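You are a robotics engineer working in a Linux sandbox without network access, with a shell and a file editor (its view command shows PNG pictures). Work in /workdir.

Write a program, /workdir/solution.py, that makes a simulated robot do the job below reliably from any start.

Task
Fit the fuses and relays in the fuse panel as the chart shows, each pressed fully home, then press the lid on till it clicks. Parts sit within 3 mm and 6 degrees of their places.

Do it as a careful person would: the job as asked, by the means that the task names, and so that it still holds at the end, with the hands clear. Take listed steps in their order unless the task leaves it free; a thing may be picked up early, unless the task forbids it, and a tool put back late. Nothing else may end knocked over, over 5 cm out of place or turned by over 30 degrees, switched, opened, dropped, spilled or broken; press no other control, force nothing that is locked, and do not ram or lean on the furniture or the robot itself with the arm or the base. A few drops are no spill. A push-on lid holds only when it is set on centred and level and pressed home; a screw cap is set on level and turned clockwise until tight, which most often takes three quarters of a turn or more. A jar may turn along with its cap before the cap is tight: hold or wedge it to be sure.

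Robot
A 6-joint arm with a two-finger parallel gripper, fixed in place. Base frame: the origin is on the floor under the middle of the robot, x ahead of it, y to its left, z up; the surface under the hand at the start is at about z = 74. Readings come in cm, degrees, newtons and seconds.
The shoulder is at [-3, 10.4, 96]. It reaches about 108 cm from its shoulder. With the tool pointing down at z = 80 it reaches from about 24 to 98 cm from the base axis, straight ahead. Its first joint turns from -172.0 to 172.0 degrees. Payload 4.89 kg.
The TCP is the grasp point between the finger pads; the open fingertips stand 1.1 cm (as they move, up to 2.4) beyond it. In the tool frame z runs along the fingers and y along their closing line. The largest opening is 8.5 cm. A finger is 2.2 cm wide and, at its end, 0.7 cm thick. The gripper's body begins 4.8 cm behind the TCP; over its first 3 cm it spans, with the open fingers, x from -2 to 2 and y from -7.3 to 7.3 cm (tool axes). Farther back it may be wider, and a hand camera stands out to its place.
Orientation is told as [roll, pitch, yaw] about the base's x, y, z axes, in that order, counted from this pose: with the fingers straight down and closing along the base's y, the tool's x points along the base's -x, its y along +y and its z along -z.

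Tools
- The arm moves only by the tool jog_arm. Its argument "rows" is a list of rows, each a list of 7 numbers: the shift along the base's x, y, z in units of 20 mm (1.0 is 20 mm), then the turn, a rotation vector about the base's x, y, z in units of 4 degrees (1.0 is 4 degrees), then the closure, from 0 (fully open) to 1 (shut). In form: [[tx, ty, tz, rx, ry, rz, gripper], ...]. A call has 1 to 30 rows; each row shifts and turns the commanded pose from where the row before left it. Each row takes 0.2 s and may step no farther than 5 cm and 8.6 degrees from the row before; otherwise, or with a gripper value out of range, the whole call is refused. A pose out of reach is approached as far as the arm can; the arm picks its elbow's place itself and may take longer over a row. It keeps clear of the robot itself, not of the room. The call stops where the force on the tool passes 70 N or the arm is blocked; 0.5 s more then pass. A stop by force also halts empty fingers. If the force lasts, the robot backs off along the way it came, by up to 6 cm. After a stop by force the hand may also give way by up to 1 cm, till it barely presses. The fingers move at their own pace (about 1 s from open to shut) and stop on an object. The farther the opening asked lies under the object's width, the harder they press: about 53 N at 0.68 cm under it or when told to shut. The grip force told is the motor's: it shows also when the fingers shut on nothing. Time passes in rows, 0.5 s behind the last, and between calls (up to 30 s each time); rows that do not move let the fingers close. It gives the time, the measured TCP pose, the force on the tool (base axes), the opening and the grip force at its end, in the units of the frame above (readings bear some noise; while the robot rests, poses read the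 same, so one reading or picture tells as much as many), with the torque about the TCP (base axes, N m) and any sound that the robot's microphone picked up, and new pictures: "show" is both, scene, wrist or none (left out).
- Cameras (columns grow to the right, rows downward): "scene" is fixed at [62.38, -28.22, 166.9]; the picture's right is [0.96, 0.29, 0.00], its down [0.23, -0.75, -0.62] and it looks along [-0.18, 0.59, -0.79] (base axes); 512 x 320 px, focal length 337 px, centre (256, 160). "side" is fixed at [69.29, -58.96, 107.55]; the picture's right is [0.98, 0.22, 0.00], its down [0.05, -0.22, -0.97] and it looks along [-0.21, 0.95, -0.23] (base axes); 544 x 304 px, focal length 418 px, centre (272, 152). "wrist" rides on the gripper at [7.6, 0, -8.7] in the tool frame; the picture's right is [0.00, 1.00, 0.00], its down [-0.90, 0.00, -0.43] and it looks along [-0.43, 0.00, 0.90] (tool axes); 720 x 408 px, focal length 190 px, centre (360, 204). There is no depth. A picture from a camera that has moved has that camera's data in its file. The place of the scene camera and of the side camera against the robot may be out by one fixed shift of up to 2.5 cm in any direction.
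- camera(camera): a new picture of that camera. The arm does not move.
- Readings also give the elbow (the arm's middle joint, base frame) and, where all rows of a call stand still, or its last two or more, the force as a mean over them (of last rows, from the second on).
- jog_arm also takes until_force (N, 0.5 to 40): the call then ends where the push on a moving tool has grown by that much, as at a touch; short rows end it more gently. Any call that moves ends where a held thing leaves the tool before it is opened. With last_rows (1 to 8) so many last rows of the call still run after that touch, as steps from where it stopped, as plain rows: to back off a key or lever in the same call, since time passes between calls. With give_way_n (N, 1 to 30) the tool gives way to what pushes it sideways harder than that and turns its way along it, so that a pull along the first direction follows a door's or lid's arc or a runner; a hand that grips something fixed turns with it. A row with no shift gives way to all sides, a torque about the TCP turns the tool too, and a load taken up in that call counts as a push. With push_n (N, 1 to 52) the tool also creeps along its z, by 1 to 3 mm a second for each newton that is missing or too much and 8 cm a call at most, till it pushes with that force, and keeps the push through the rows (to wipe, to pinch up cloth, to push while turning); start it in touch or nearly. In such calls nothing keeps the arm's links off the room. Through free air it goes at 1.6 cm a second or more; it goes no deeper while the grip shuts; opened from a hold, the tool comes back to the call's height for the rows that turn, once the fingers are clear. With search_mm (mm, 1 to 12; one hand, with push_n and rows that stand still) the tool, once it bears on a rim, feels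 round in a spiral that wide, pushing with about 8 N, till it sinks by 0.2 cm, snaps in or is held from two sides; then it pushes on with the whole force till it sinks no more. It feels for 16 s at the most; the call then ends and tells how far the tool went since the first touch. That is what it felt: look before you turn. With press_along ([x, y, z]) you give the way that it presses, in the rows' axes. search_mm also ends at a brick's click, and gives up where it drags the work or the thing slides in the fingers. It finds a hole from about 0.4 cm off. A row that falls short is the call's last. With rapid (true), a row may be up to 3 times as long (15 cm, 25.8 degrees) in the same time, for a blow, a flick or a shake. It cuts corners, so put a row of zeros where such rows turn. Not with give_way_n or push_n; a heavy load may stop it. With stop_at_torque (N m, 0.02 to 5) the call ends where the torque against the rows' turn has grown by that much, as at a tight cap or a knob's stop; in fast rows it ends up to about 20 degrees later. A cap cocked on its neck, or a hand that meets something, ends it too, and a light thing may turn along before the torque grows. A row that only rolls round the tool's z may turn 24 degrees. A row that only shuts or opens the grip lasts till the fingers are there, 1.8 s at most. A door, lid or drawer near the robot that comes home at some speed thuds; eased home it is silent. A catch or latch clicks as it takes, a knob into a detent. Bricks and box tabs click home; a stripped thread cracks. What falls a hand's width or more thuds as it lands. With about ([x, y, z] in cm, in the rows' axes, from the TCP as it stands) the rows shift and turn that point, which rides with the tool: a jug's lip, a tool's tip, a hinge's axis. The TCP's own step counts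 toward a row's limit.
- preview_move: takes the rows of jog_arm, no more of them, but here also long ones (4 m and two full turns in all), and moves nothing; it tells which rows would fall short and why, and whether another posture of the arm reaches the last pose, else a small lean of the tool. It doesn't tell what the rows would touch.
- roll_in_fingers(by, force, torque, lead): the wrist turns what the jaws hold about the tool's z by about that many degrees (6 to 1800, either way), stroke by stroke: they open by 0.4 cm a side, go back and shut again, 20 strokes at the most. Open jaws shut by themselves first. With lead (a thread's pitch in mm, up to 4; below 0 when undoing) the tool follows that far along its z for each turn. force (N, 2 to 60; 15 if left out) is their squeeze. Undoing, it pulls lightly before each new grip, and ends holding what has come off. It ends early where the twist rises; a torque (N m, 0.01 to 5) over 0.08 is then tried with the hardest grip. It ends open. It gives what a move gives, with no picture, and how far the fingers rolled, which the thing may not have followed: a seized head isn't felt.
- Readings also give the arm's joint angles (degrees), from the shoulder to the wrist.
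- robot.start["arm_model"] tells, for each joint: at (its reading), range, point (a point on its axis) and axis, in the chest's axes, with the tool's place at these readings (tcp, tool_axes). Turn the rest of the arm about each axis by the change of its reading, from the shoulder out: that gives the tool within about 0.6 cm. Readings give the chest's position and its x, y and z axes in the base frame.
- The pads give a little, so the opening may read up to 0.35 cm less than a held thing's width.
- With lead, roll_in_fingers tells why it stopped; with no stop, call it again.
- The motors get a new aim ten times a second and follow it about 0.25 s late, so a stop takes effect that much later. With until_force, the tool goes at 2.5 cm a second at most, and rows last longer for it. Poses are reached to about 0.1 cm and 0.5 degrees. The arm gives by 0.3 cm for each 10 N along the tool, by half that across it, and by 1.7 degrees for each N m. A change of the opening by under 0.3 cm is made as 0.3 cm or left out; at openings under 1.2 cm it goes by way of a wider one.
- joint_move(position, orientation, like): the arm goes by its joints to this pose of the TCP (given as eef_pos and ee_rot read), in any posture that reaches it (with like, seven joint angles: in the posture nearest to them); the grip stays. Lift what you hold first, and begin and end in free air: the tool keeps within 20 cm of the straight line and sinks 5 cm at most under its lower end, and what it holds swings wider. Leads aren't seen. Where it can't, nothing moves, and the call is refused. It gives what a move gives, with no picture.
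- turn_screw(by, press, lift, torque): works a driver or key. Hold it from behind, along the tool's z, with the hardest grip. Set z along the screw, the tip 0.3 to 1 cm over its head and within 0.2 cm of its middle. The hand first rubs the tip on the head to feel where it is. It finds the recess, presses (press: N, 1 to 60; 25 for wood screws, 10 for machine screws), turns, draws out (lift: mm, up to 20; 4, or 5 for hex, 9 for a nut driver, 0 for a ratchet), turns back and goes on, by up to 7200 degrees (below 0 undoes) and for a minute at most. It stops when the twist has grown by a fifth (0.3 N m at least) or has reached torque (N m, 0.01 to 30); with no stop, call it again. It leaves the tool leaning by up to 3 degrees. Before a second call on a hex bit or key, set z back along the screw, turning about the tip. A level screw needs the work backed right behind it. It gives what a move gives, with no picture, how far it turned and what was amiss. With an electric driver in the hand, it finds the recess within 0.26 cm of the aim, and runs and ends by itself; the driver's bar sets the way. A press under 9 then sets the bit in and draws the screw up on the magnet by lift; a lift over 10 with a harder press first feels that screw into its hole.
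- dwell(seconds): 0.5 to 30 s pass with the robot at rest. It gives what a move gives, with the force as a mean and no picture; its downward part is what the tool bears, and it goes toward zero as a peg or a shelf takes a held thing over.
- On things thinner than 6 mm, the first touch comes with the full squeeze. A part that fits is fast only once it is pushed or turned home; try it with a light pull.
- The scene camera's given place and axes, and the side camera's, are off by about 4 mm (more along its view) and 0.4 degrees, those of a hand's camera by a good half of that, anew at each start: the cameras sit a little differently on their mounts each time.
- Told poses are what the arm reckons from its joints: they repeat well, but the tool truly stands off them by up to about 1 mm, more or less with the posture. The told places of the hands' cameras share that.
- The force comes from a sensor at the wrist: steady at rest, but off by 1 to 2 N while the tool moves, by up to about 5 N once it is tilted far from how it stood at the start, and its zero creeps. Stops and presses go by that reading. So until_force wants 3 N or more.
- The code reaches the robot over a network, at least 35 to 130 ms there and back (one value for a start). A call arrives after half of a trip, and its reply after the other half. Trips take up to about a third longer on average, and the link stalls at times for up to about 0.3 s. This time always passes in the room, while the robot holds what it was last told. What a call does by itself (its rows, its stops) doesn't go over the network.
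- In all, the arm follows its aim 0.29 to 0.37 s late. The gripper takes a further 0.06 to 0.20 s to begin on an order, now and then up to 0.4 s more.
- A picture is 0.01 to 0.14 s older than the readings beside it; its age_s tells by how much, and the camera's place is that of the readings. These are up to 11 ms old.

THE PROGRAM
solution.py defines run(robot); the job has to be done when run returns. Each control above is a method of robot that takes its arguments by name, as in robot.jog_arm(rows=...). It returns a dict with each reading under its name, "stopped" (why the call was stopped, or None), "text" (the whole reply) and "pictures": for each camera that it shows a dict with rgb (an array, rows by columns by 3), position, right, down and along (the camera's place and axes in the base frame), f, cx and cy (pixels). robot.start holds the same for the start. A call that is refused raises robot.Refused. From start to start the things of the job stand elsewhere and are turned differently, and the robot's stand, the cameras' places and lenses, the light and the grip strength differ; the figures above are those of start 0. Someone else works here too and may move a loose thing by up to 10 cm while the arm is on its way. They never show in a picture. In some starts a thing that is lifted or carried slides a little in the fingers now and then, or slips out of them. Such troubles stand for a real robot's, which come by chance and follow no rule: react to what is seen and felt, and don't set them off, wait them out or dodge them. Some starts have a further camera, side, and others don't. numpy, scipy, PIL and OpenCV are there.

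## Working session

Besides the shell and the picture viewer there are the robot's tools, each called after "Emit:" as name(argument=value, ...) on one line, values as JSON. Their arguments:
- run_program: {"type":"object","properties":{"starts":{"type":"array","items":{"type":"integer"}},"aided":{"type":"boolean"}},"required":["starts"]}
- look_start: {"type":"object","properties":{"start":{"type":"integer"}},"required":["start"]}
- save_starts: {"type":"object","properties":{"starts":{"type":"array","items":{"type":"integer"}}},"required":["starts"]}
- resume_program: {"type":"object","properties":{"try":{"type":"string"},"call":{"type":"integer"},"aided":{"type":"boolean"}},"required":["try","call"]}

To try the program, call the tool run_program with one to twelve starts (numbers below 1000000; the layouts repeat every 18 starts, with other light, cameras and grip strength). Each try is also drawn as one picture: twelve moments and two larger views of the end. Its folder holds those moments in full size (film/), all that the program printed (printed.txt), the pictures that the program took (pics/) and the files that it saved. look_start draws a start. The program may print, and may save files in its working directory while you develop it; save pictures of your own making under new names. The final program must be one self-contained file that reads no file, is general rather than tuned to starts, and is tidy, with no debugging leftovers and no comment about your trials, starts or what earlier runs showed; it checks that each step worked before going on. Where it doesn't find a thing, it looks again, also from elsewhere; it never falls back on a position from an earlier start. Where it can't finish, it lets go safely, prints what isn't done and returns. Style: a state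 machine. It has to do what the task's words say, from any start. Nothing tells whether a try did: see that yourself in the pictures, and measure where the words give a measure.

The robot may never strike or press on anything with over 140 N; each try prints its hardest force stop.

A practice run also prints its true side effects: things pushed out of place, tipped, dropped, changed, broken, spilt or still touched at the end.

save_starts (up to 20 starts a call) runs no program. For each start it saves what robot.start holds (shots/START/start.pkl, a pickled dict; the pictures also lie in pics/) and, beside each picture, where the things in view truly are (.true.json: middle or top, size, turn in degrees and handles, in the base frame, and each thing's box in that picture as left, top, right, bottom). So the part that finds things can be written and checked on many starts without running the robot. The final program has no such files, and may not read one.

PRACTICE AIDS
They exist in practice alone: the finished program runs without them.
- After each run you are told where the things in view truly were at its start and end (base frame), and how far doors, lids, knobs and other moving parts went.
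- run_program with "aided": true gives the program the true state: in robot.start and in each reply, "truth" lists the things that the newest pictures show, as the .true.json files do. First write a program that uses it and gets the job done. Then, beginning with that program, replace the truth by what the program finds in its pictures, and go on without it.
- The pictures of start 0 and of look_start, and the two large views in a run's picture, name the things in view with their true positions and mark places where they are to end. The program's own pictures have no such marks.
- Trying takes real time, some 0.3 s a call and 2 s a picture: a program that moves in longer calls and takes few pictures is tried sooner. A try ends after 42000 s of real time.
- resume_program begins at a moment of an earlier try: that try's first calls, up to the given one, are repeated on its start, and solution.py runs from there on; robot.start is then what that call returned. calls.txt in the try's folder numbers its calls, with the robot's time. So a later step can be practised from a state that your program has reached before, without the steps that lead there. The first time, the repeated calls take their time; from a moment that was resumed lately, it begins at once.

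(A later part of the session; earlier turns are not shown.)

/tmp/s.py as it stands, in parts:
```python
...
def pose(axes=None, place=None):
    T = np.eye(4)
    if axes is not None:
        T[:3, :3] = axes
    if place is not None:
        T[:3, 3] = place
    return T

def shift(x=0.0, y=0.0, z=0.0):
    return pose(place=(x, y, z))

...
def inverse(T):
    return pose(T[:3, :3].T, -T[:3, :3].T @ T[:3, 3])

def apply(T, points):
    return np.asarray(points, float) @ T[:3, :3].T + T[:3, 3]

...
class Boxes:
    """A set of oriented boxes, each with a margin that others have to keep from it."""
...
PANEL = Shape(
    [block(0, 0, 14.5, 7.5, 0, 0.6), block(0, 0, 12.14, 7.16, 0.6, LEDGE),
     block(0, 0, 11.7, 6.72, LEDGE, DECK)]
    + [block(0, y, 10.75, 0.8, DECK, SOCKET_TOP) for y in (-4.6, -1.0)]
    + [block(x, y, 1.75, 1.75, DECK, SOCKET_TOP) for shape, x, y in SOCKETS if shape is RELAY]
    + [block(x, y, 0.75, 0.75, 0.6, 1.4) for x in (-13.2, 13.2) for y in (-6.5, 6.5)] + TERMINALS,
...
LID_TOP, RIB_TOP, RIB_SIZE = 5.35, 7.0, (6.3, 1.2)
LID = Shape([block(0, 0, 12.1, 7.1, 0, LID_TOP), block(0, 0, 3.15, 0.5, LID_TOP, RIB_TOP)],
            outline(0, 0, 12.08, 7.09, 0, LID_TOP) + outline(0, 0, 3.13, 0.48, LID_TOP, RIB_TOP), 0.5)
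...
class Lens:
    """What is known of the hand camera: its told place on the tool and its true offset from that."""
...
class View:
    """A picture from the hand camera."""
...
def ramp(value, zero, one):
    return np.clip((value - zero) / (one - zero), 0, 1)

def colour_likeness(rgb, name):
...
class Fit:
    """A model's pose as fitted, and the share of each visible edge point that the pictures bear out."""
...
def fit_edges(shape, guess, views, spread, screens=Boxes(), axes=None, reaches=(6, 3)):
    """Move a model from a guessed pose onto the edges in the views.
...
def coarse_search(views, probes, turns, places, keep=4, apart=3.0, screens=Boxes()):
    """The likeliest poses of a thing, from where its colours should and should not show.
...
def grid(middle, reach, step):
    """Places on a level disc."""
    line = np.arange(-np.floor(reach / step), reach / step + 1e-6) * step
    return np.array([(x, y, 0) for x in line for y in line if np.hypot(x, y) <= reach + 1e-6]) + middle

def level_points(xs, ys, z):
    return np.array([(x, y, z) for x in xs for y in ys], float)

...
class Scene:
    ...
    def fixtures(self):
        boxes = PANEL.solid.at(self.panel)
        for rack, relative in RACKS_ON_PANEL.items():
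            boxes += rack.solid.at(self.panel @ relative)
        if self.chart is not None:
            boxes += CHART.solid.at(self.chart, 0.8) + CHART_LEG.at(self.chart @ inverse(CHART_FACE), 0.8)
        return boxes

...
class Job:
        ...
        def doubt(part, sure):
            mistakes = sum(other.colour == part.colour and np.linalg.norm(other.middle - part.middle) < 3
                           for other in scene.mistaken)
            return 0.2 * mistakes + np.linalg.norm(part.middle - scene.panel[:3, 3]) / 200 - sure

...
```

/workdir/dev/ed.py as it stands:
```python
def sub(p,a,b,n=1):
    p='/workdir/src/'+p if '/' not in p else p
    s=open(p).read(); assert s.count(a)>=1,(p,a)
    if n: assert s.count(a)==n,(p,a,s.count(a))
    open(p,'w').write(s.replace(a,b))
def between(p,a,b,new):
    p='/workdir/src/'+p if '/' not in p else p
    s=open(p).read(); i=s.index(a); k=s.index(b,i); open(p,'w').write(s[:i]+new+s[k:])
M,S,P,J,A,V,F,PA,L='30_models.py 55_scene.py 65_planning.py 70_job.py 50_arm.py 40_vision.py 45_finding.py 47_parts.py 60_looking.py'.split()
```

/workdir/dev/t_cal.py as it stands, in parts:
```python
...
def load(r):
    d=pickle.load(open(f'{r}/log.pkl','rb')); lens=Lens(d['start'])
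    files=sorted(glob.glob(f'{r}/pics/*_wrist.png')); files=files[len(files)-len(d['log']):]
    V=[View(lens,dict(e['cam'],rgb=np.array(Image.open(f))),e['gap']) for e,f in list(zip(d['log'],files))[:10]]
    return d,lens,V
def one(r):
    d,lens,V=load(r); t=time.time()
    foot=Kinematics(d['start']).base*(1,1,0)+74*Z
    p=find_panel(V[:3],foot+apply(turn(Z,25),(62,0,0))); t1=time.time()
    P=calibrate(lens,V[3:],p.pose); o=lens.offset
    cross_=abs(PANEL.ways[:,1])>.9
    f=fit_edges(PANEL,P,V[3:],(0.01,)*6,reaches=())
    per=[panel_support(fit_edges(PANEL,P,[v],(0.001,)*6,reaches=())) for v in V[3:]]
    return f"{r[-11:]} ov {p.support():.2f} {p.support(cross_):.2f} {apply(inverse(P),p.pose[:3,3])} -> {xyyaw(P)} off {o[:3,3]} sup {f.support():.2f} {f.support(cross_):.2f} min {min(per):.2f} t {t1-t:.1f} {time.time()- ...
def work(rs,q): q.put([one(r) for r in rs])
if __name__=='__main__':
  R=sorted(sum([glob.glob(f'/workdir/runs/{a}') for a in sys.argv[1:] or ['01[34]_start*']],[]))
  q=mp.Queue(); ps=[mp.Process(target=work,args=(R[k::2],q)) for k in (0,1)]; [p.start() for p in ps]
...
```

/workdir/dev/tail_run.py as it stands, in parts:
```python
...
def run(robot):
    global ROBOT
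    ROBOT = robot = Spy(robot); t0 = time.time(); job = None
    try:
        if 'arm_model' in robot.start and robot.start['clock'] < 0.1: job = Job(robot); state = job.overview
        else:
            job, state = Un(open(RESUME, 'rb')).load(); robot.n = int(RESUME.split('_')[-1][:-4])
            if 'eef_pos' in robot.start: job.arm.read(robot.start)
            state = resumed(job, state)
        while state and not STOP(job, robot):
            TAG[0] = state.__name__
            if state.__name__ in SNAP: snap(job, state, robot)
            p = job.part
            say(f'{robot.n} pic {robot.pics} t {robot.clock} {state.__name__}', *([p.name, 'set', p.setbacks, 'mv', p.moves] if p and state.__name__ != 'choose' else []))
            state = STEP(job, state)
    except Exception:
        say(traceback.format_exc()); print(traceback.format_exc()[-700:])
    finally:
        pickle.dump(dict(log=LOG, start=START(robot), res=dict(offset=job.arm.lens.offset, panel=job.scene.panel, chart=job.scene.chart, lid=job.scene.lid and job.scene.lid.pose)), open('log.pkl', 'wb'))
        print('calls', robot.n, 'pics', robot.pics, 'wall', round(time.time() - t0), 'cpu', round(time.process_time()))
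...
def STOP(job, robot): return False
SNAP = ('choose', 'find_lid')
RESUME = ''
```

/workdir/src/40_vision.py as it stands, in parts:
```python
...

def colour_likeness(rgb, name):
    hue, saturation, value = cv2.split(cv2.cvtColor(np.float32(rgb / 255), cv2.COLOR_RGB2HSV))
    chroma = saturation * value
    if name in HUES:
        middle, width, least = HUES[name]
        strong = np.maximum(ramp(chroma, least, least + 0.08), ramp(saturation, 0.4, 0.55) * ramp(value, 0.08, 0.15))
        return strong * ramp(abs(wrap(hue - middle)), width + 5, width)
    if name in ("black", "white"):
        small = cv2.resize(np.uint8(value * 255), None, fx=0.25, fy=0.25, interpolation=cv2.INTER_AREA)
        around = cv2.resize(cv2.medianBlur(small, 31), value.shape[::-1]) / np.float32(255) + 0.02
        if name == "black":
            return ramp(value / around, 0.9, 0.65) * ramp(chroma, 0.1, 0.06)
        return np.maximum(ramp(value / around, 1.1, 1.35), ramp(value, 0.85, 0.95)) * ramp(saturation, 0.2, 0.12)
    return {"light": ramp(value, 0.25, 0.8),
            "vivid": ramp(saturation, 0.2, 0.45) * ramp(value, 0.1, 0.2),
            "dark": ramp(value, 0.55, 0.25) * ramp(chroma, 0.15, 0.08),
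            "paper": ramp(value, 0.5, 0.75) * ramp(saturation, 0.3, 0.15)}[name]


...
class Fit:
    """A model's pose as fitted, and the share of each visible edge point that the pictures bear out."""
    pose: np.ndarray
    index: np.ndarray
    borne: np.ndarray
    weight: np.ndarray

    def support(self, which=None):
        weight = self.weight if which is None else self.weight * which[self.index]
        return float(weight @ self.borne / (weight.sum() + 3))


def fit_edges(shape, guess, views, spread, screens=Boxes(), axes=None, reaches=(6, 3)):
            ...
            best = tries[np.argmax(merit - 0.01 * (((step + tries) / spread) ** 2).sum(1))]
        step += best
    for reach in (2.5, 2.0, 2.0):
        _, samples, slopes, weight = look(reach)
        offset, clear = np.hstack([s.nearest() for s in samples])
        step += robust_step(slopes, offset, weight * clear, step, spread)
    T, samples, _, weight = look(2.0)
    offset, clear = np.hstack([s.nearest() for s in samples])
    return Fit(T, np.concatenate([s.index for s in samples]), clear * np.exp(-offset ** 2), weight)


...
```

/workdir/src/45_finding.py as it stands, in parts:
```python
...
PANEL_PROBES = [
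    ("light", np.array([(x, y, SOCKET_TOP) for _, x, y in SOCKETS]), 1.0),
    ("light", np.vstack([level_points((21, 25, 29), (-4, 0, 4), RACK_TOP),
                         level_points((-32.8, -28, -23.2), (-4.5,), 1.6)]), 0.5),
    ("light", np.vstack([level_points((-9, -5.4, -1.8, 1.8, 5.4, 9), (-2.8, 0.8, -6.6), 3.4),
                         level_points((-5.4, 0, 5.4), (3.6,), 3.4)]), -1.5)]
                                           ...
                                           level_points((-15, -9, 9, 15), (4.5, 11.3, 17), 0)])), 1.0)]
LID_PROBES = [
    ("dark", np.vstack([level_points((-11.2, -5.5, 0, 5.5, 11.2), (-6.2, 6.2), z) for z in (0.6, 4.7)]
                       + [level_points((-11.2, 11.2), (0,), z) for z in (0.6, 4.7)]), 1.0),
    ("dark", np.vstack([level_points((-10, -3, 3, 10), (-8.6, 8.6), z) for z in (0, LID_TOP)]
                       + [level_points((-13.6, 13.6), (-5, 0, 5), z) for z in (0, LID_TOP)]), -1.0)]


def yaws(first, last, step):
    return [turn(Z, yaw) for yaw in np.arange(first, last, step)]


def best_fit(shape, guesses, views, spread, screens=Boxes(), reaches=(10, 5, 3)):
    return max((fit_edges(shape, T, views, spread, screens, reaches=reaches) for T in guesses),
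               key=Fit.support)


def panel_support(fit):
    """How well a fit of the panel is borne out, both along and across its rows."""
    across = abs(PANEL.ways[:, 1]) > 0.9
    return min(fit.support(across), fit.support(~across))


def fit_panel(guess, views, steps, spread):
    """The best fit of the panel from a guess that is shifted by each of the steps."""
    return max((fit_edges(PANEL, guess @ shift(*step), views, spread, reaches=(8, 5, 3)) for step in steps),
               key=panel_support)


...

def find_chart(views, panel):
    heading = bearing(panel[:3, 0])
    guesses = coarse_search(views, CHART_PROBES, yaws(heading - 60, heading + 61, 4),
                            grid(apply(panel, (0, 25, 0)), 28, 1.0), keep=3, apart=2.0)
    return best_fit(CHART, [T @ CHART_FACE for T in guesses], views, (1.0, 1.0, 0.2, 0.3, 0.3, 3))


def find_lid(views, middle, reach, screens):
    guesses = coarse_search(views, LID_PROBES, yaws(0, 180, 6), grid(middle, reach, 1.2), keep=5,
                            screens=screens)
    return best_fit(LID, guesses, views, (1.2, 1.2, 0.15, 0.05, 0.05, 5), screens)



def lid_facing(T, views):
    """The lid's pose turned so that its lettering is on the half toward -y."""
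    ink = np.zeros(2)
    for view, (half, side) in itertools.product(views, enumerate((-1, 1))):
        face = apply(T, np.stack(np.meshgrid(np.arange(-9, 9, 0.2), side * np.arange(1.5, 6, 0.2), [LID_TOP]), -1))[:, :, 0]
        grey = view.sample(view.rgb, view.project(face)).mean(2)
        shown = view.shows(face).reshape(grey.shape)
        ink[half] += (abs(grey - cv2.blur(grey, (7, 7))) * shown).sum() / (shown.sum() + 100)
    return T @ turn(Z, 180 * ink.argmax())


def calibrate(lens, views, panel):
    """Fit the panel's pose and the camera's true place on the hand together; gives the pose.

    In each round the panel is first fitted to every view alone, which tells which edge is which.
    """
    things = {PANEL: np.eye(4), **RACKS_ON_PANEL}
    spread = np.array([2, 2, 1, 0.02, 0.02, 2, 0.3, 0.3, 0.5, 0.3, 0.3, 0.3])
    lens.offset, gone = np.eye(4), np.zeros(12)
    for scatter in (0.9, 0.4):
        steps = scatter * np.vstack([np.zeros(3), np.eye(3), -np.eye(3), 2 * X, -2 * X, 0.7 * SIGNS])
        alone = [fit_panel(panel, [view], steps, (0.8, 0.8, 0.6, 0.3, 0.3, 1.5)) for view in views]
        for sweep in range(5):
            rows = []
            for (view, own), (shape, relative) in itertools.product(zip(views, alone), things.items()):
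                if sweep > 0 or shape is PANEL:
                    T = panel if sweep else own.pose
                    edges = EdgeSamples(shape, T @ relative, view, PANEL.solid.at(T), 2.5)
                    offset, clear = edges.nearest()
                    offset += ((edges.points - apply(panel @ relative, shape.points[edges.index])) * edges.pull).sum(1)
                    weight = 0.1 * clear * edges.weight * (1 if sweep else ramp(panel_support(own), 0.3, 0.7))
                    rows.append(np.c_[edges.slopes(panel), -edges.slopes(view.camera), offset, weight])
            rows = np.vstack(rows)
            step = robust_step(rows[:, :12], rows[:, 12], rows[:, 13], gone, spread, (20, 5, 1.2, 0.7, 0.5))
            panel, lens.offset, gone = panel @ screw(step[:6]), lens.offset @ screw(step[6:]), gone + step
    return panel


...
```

View /workdir/v/a.png

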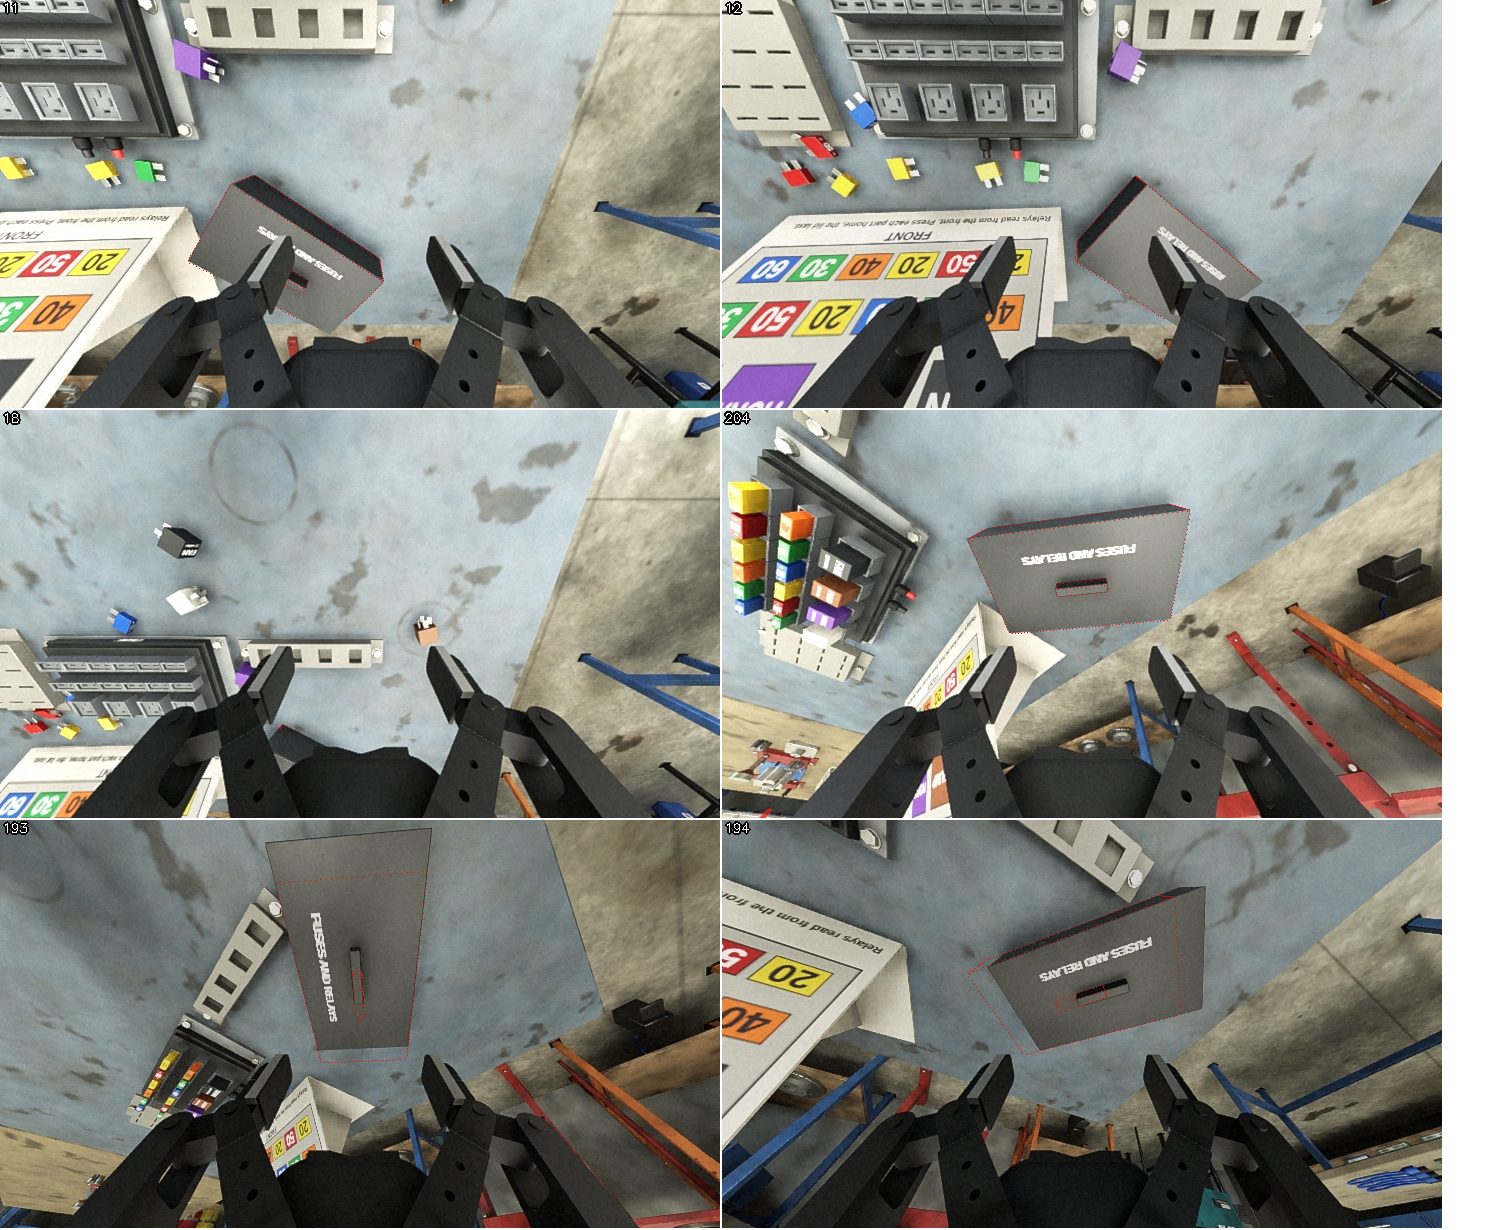

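```bash
cd /workdir/dev && python3 - <<'E'
from ed import *
sub(V,'''def colour_likeness(rgb, name):
    hue,''','''def colour_likeness(rgb, name):
    if name == "edge":
        slope = np.linalg.norm(np.dstack(np.gradient(cv2.GaussianBlur(rgb, (0, 0), 1.0), axis=(0, 1))), axis=2)
        return np.exp(-cv2.distanceTransform(np.uint8(slope < 6), cv2.DIST_L2, 3) / 5)
    hue,''')
sub(V,'''    index: np.ndarray
    borne: np.ndarray
    weight: np.ndarray

    def support(self, which=None):
        weight = self.weight if which is None else self.weight * which[self.index]
        return float(weight @ self.borne / (weight.sum() + 3))
''','''    ways: np.ndarray
    borne: np.ndarray
    weight: np.ndarray

    def support(self, which=True):
        weight = self.weight * which
        return float(weight @ self.borne / (weight.sum() + 3))

    def firmness(self):
        """The support of the lengthwise or of the crosswise edges, whichever is less."""
        across = abs(self.ways[:, 1]) > 0.9
        return min(self.support(across), self.support(~across))
''')
sub(V,"Fit(T, np.concatenate([s.index for s in samples]), clear","Fit(T, shape.ways[np.concatenate([s.index for s in samples])], clear")
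between(F,"LID_PROBES = [","def yaws",'''LID_PROBES = [
    ("dark", np.vstack([level_points((-11.2, -5.5, 0, 5.5, 11.2), (-6.2, 6.2), z) for z in (0.6, 4.7)]
                       + [level_points((-11.2, 11.2), (0,), z) for z in (0.6, 4.7)]), 1.0),
    ("dark", np.vstack([level_points((-10, -3, 3, 10), (-8.6, 8.6), z) for z in (0, LID_TOP)]
                       + [level_points((-13.6, 13.6), (-5, 0, 5), z) for z in (0, LID_TOP)]), -1.0),
    ("edge", np.vstack([level_points((-11, -5.5, 0, 5.5, 11), (-7.1, 7.1), LID_TOP),
                        level_points((-12.1, 12.1), (-6, -2, 2, 6), LID_TOP),
                        level_points((-2.5, 2.5), (0,), RIB_TOP)]), 1.5),
    ("edge", level_points((-9.5, 9.5), (-4, -1, 1, 4), LID_TOP), -1.0)]


''')
between(F,"def best_fit","def find_chart",'''def best_fit(shape, guesses, views, spread, screens=Boxes()):
    return max((fit_edges(shape, T, views, spread, screens, reaches=(10, 5, 3)) for T in guesses), key=Fit.firmness)


def slid(T, reach, step=0.9):
    """The pose moved to and fro along its length, where long edges leave a fit in doubt."""
    return [T @ shift(x) for x in np.arange(-round(reach / step), reach / step + 0.5) * step]


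def find_panel(views, middle):
    spread = (1.0, 1.0, 0.6, 0.05, 0.05, 4)
    guesses = coarse_search(views, PANEL_PROBES, yaws(0, 360, 6), grid(middle, 42, 1.2), keep=4, apart=2.0)
    return best_fit(PANEL, [T for guess in guesses for T in slid(guess, 2.7)], views, spread)


''')
between(F,"def find_lid","def lid_facing",'''def find_lid(views, middle, reach, screens, hint=None):
    guesses = coarse_search(views, LID_PROBES, yaws(0, 180, 6), grid(middle, reach, 1.2), keep=5, screens=screens)
    guesses = [T for guess in guesses for T in slid(guess, 1.8)] + ([] if hint is None else slid(hint, 3.6))
    return best_fit(LID, guesses, views, (1.2, 1.2, 0.15, 0.05, 0.05, 5), screens)


''')
sub(F,"alone = [fit_panel(panel, [view], steps, (0.8, 0.8, 0.6, 0.3, 0.3, 1.5)) for view in views]","guesses = [panel @ shift(*step) for step in steps]\n        alone = [best_fit(PANEL, guesses, [view], (0.8, 0.8, 0.6, 0.3, 0.3, 1.5)) for view in views]")
sub(F,"ramp(panel_support(own), 0.3, 0.7)","ramp(own.firmness(), 0.3, 0.7)")
sub('/workdir/dev/t_cal.py',"panel_support(fit_edges(PANEL,P,[v],(0.001,)*6,reaches=()))","fit_edges(PANEL,P,[v],(0.001,)*6,reaches=()).firmness()")
sub('/workdir/dev/t_cal.py',"{p.support(cross_):.2f}","{p.firmness():.2f}")
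sub('/workdir/dev/t_cal.py',"{f.support(cross_):.2f}","{f.firmness():.2f} chart {ch.support():.2f} {ch.firmness():.2f}")
sub('/workdir/dev/t_cal.py',"t1=time.time()\n","t1=time.time(); ch=find_chart(V[:3],p.pose)\n")
E
cat > t_lid.py <<'E'
from lib import *
import multiprocessing as mp
cv2.setNumThreads(1)
def one(r):
    d=pickle.load(open(f'{r}/log.pkl','rb')); lens=Lens(d['start']); res=d['res']
    files=sorted(glob.glob(f'{r}/pics/*_wrist.png')); files=files[len(files)-len(d['log']):]
    get=lambda tag,n:[View(lens,dict(e['cam'],rgb=np.array(Image.open(f))),e['gap']) for e,f in [(e,f) for e,f in zip(d['log'],files) if e['tag']==tag][:n]]
    sc=Scene(); sc.panel,sc.chart=res['panel'],res['chart']; scr=sc.fixtures(); out=r[-11:]; mid=apply(sc.panel,(-20,5,0)); reach=40
    for tag,n in (('overview',3),('survey',8),('find_lid',2)):
        V=get(tag,n)
        if not V: continue
        t=time.time(); f=find_lid(V,mid,reach,scr)
        out+=f" | {f.support():.2f} {f.firmness():.2f} {apply(inverse(sc.panel),f.pose[:3,3])[:2].round(1)} {time.time()-t:.0f}s"
        if tag=='overview': lens.offset=res['offset']; mid=f.pose[:3,3]+(3,-4,0); mid[2]=sc.panel[2,3]; reach=16
    return out
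def work(rs,q): q.put([one(r) for r in rs])
R=sorted(sum([glob.glob(f'/workdir/runs/{a}') for a in sys.argv[1:] or ['01[34]_start*']],[]))
q=mp.Queue(); ps=[mp.Process(target=work,args=(R[k::2],q)) for k in (0,1)]; [p.start() for p in ps]
print('\n'.join(sorted(q.get()+q.get())))
E
export OMP_NUM_THREADS=1 OPENBLAS_NUM_THREADS=1; python3 t_lid.py; python3 t_cal.py | cut -c1-24,50-200
```

```text
/013_start0 | 0.83 0.79 [-38.7  14.2] 3s | 0.84 0.77 [-38.6  14.3] 3s
/013_start1 | 0.80 0.70 [-35.3  19.7] 2s | 0.79 0.74 [-35.1  19.7] 3s | 0.90 0.88 [-35.   19.6] 1s
/013_start2 | 0.84 0.80 [-36.   17.9] 2s | 0.81 0.77 [-36.1  18.2] 3s | 0.86 0.85 [-36.   18.2] 1s
/013_start3 | 0.86 0.84 [-33.   24.2] 2s | 0.79 0.77 [-33.1  24.1] 3s | 0.86 0.84 [-33.1  24.1] 1s
/013_start5 | 0.85 0.84 [-35.8  18.3] 2s | 0.83 0.81 [-35.9  18.2] 4s | 0.90 0.89 [-36.   18.2] 1s
/013_start8 | 0.69 0.64 [-26.3  22.1] 2s | 0.73 0.67 [-26.2  22.5] 3s
/014_start4 | 0.89 0.88 [-34.4   8.5] 2s | 0.80 0.78 [-34.2   8.3] 4s | 0.85 0.84 [-34.3   8.3] 1s
/014_start6 | 0.76 0.67 [-32.9  15.6] 2s | 0.79 0.76 [-33.   15.8] 3s | 0.83 0.79 [-32.9  15.9] 1s
/014_start7 | 0.79 0.76 [-28.3  22.4] 3s | 0.78 0.74 [-28.4  22.3] 4s | 0.80 0.75 [-28.4  22.3] 1s
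/014_start9 | 0.78 0.75 [-29.   12.1] 2s | 0.80 0.77 [-29.2  12.2] 4s | 0.82 0.79 [-29.2  12.2] 1s
014_start10 | 0.89 0.87 [-41.3   7.3] 3s | 0.81 0.77 [-41.3   7. ] 4s | 0.91 0.90 [-41.4   6.9] 1s
014_start11 | 0.88 0.87 [-34.6  19.1] 3s | 0.82 0.77 [-35.1  18.9] 4s | 0.17 0.15 [-38.  15.] 2s
014_start12 | 0.79 0.74 [-33.9  20.2] 3s | 0.81 0.76 [-33.7  20.1] 4s | 0.75 0.72 [-33.7  20.1] 1s
014_start13 | 0.91 0.88 [-31.9  16.5] 2s | 0.84 0.79 [-32.   16.3] 4s
014_start14 | 0.84 0.80 [-25.8  25.4] 2s | 0.82 0.80 [-25.8  25.3] 4s | 0.90 0.89 [-25.8  25.3] 1s
014_start15 | 0.78 0.73 [-36.   12.2] 2s | 0.78 0.74 [-36.1  12.1] 3s | 0.80 0.77 [-36.1  12.1] 1s
014_start18 | 0.77 0.74 [-38.6  14.3] 2s | 0.82 0.78 [-38.6  14.3] 3s | 0.88 0.86 [-38.6  14.3] 1s
014_start26 | 0.62 0.60 [-25.8  23.2] 2s | 0.77 0.74 [-26.3  22.4] 4s
/013_start0 ov 0.72 0.67 52.95  39.57  74.02 -44.98] off [-0.01 -0.1   0.39] sup 0.78 0.75 chart 0.86 0.83 min 0.69 t 4.1 12.6
/013_start1 ov 0.71 0.67 56.6   29.03  74.09 -45.06] off [-0.32 -0.01 -0.02] sup 0.85 0.79 chart 0.78 0.74 min 0.67 t 4.7 11.2
/013_start2 ov 0.87 0.80 56.58  43.08  74.01 -45.03] off [ 0.05  0.23 -0.17] sup 0.83 0.78 chart 0.87 0.83 min 0.70 t 3.6 11.1
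/013_start3 ov 0.80 0.72 67.3   32.51  74.08 -45.13] off [ 0.04 -0.01 -0.19] sup 0.85 0.79 chart 0.83 0.79 min 0.73 t 4.2 10.9
/013_start5 ov 0.76 0.73 60.13  25.57  74.05 -45.07] off [-0.03 -0.03 -0.1 ] sup 0.86 0.81 chart 0.83 0.78 min 0.73 t 4.3 11.4
/013_start8 ov 0.64 0.62 70.67  36.02  74.01 -44.89] off [-0.03  0.06  0.21] sup 0.74 0.73 chart 0.78 0.72 min 0.70 t 4.3 10.9
/014_start4 ov 0.87 0.76 52.98  39.61  74.04 -45.07] off [-0.11  0.02 -0.08] sup 0.84 0.80 chart 0.87 0.85 min 0.70 t 3.9 10.9
/014_start6 ov 0.77 0.63 67.04  25.39  73.93 -44.88] off [ 0.11 -0.13  0.39] sup 0.82 0.73 chart 0.83 0.79 min 0.65 t 4.2 11.1
/014_start7 ov 0.78 0.75 60.15  32.51  74.06 -45.04] off [ 0.23 -0.02 -0.13] sup 0.76 0.76 chart 0.82 0.81 min 0.66 t 4.5 11.1
/014_start9 ov 0.70 0.61 53.15  32.56  74.11 -45.02] off [-0.11  0.29 -0.05] sup 0.79 0.78 chart 0.72 0.60 min 0.70 t 4.8 11.1
014_start10 ov 0.85 0.75 67.11  32.53  74.04 -44.98] off [ 0.23 -0.04 -0.2 ] sup 0.86 0.80 chart 0.79 0.78 min 0.68 t 4.4 11.7
014_start11 ov 0.76 0.74 67.11  32.61  74.03 -45.02] off [ 0.39  0.05 -0.39] sup 0.84 0.78 chart 0.77 0.74 min 0.69 t 4.2 11.0
014_start12 ov 0.78 0.77 60.12  25.4   74.04 -45.08] off [ 0.14 -0.21  0.56] sup 0.76 0.75 chart 0.79 0.73 min 0.70 t 4.2 11.4
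014_start13 ov 0.87 0.76 56.48  43.24  74.07 -44.92] off [ 0.04  0.18 -0.23] sup 0.86 0.82 chart 0.84 0.81 min 0.77 t 4.2 11.2
014_start14 ov 0.82 0.80 63.58  21.95  74.08 -44.92] off [-0.07 -0.09 -0.01] sup 0.84 0.81 chart 0.85 0.85 min 0.72 t 4.1 11.2
014_start15 ov 0.77 0.77 53.02  39.58  74.11 -44.94] off [ 0.05 -0.15  0.07] sup 0.76 0.75 chart 0.84 0.81 min 0.64 t 4.1 11.5
014_start18 ov 0.72 0.70 53.02  39.53  74.03 -45.05] off [-0.12 -0.01  0.3 ] sup 0.82 0.79 chart 0.85 0.80 min 0.71 t 3.9 11.3
014_start26 ov 0.66 0.64 70.69  36.1   74.01 -45.08] off [ 0.36 -0.32 -0.82] sup 0.83 0.76 chart 0.63 0.62 min 0.60 t 4.2 11.0
```

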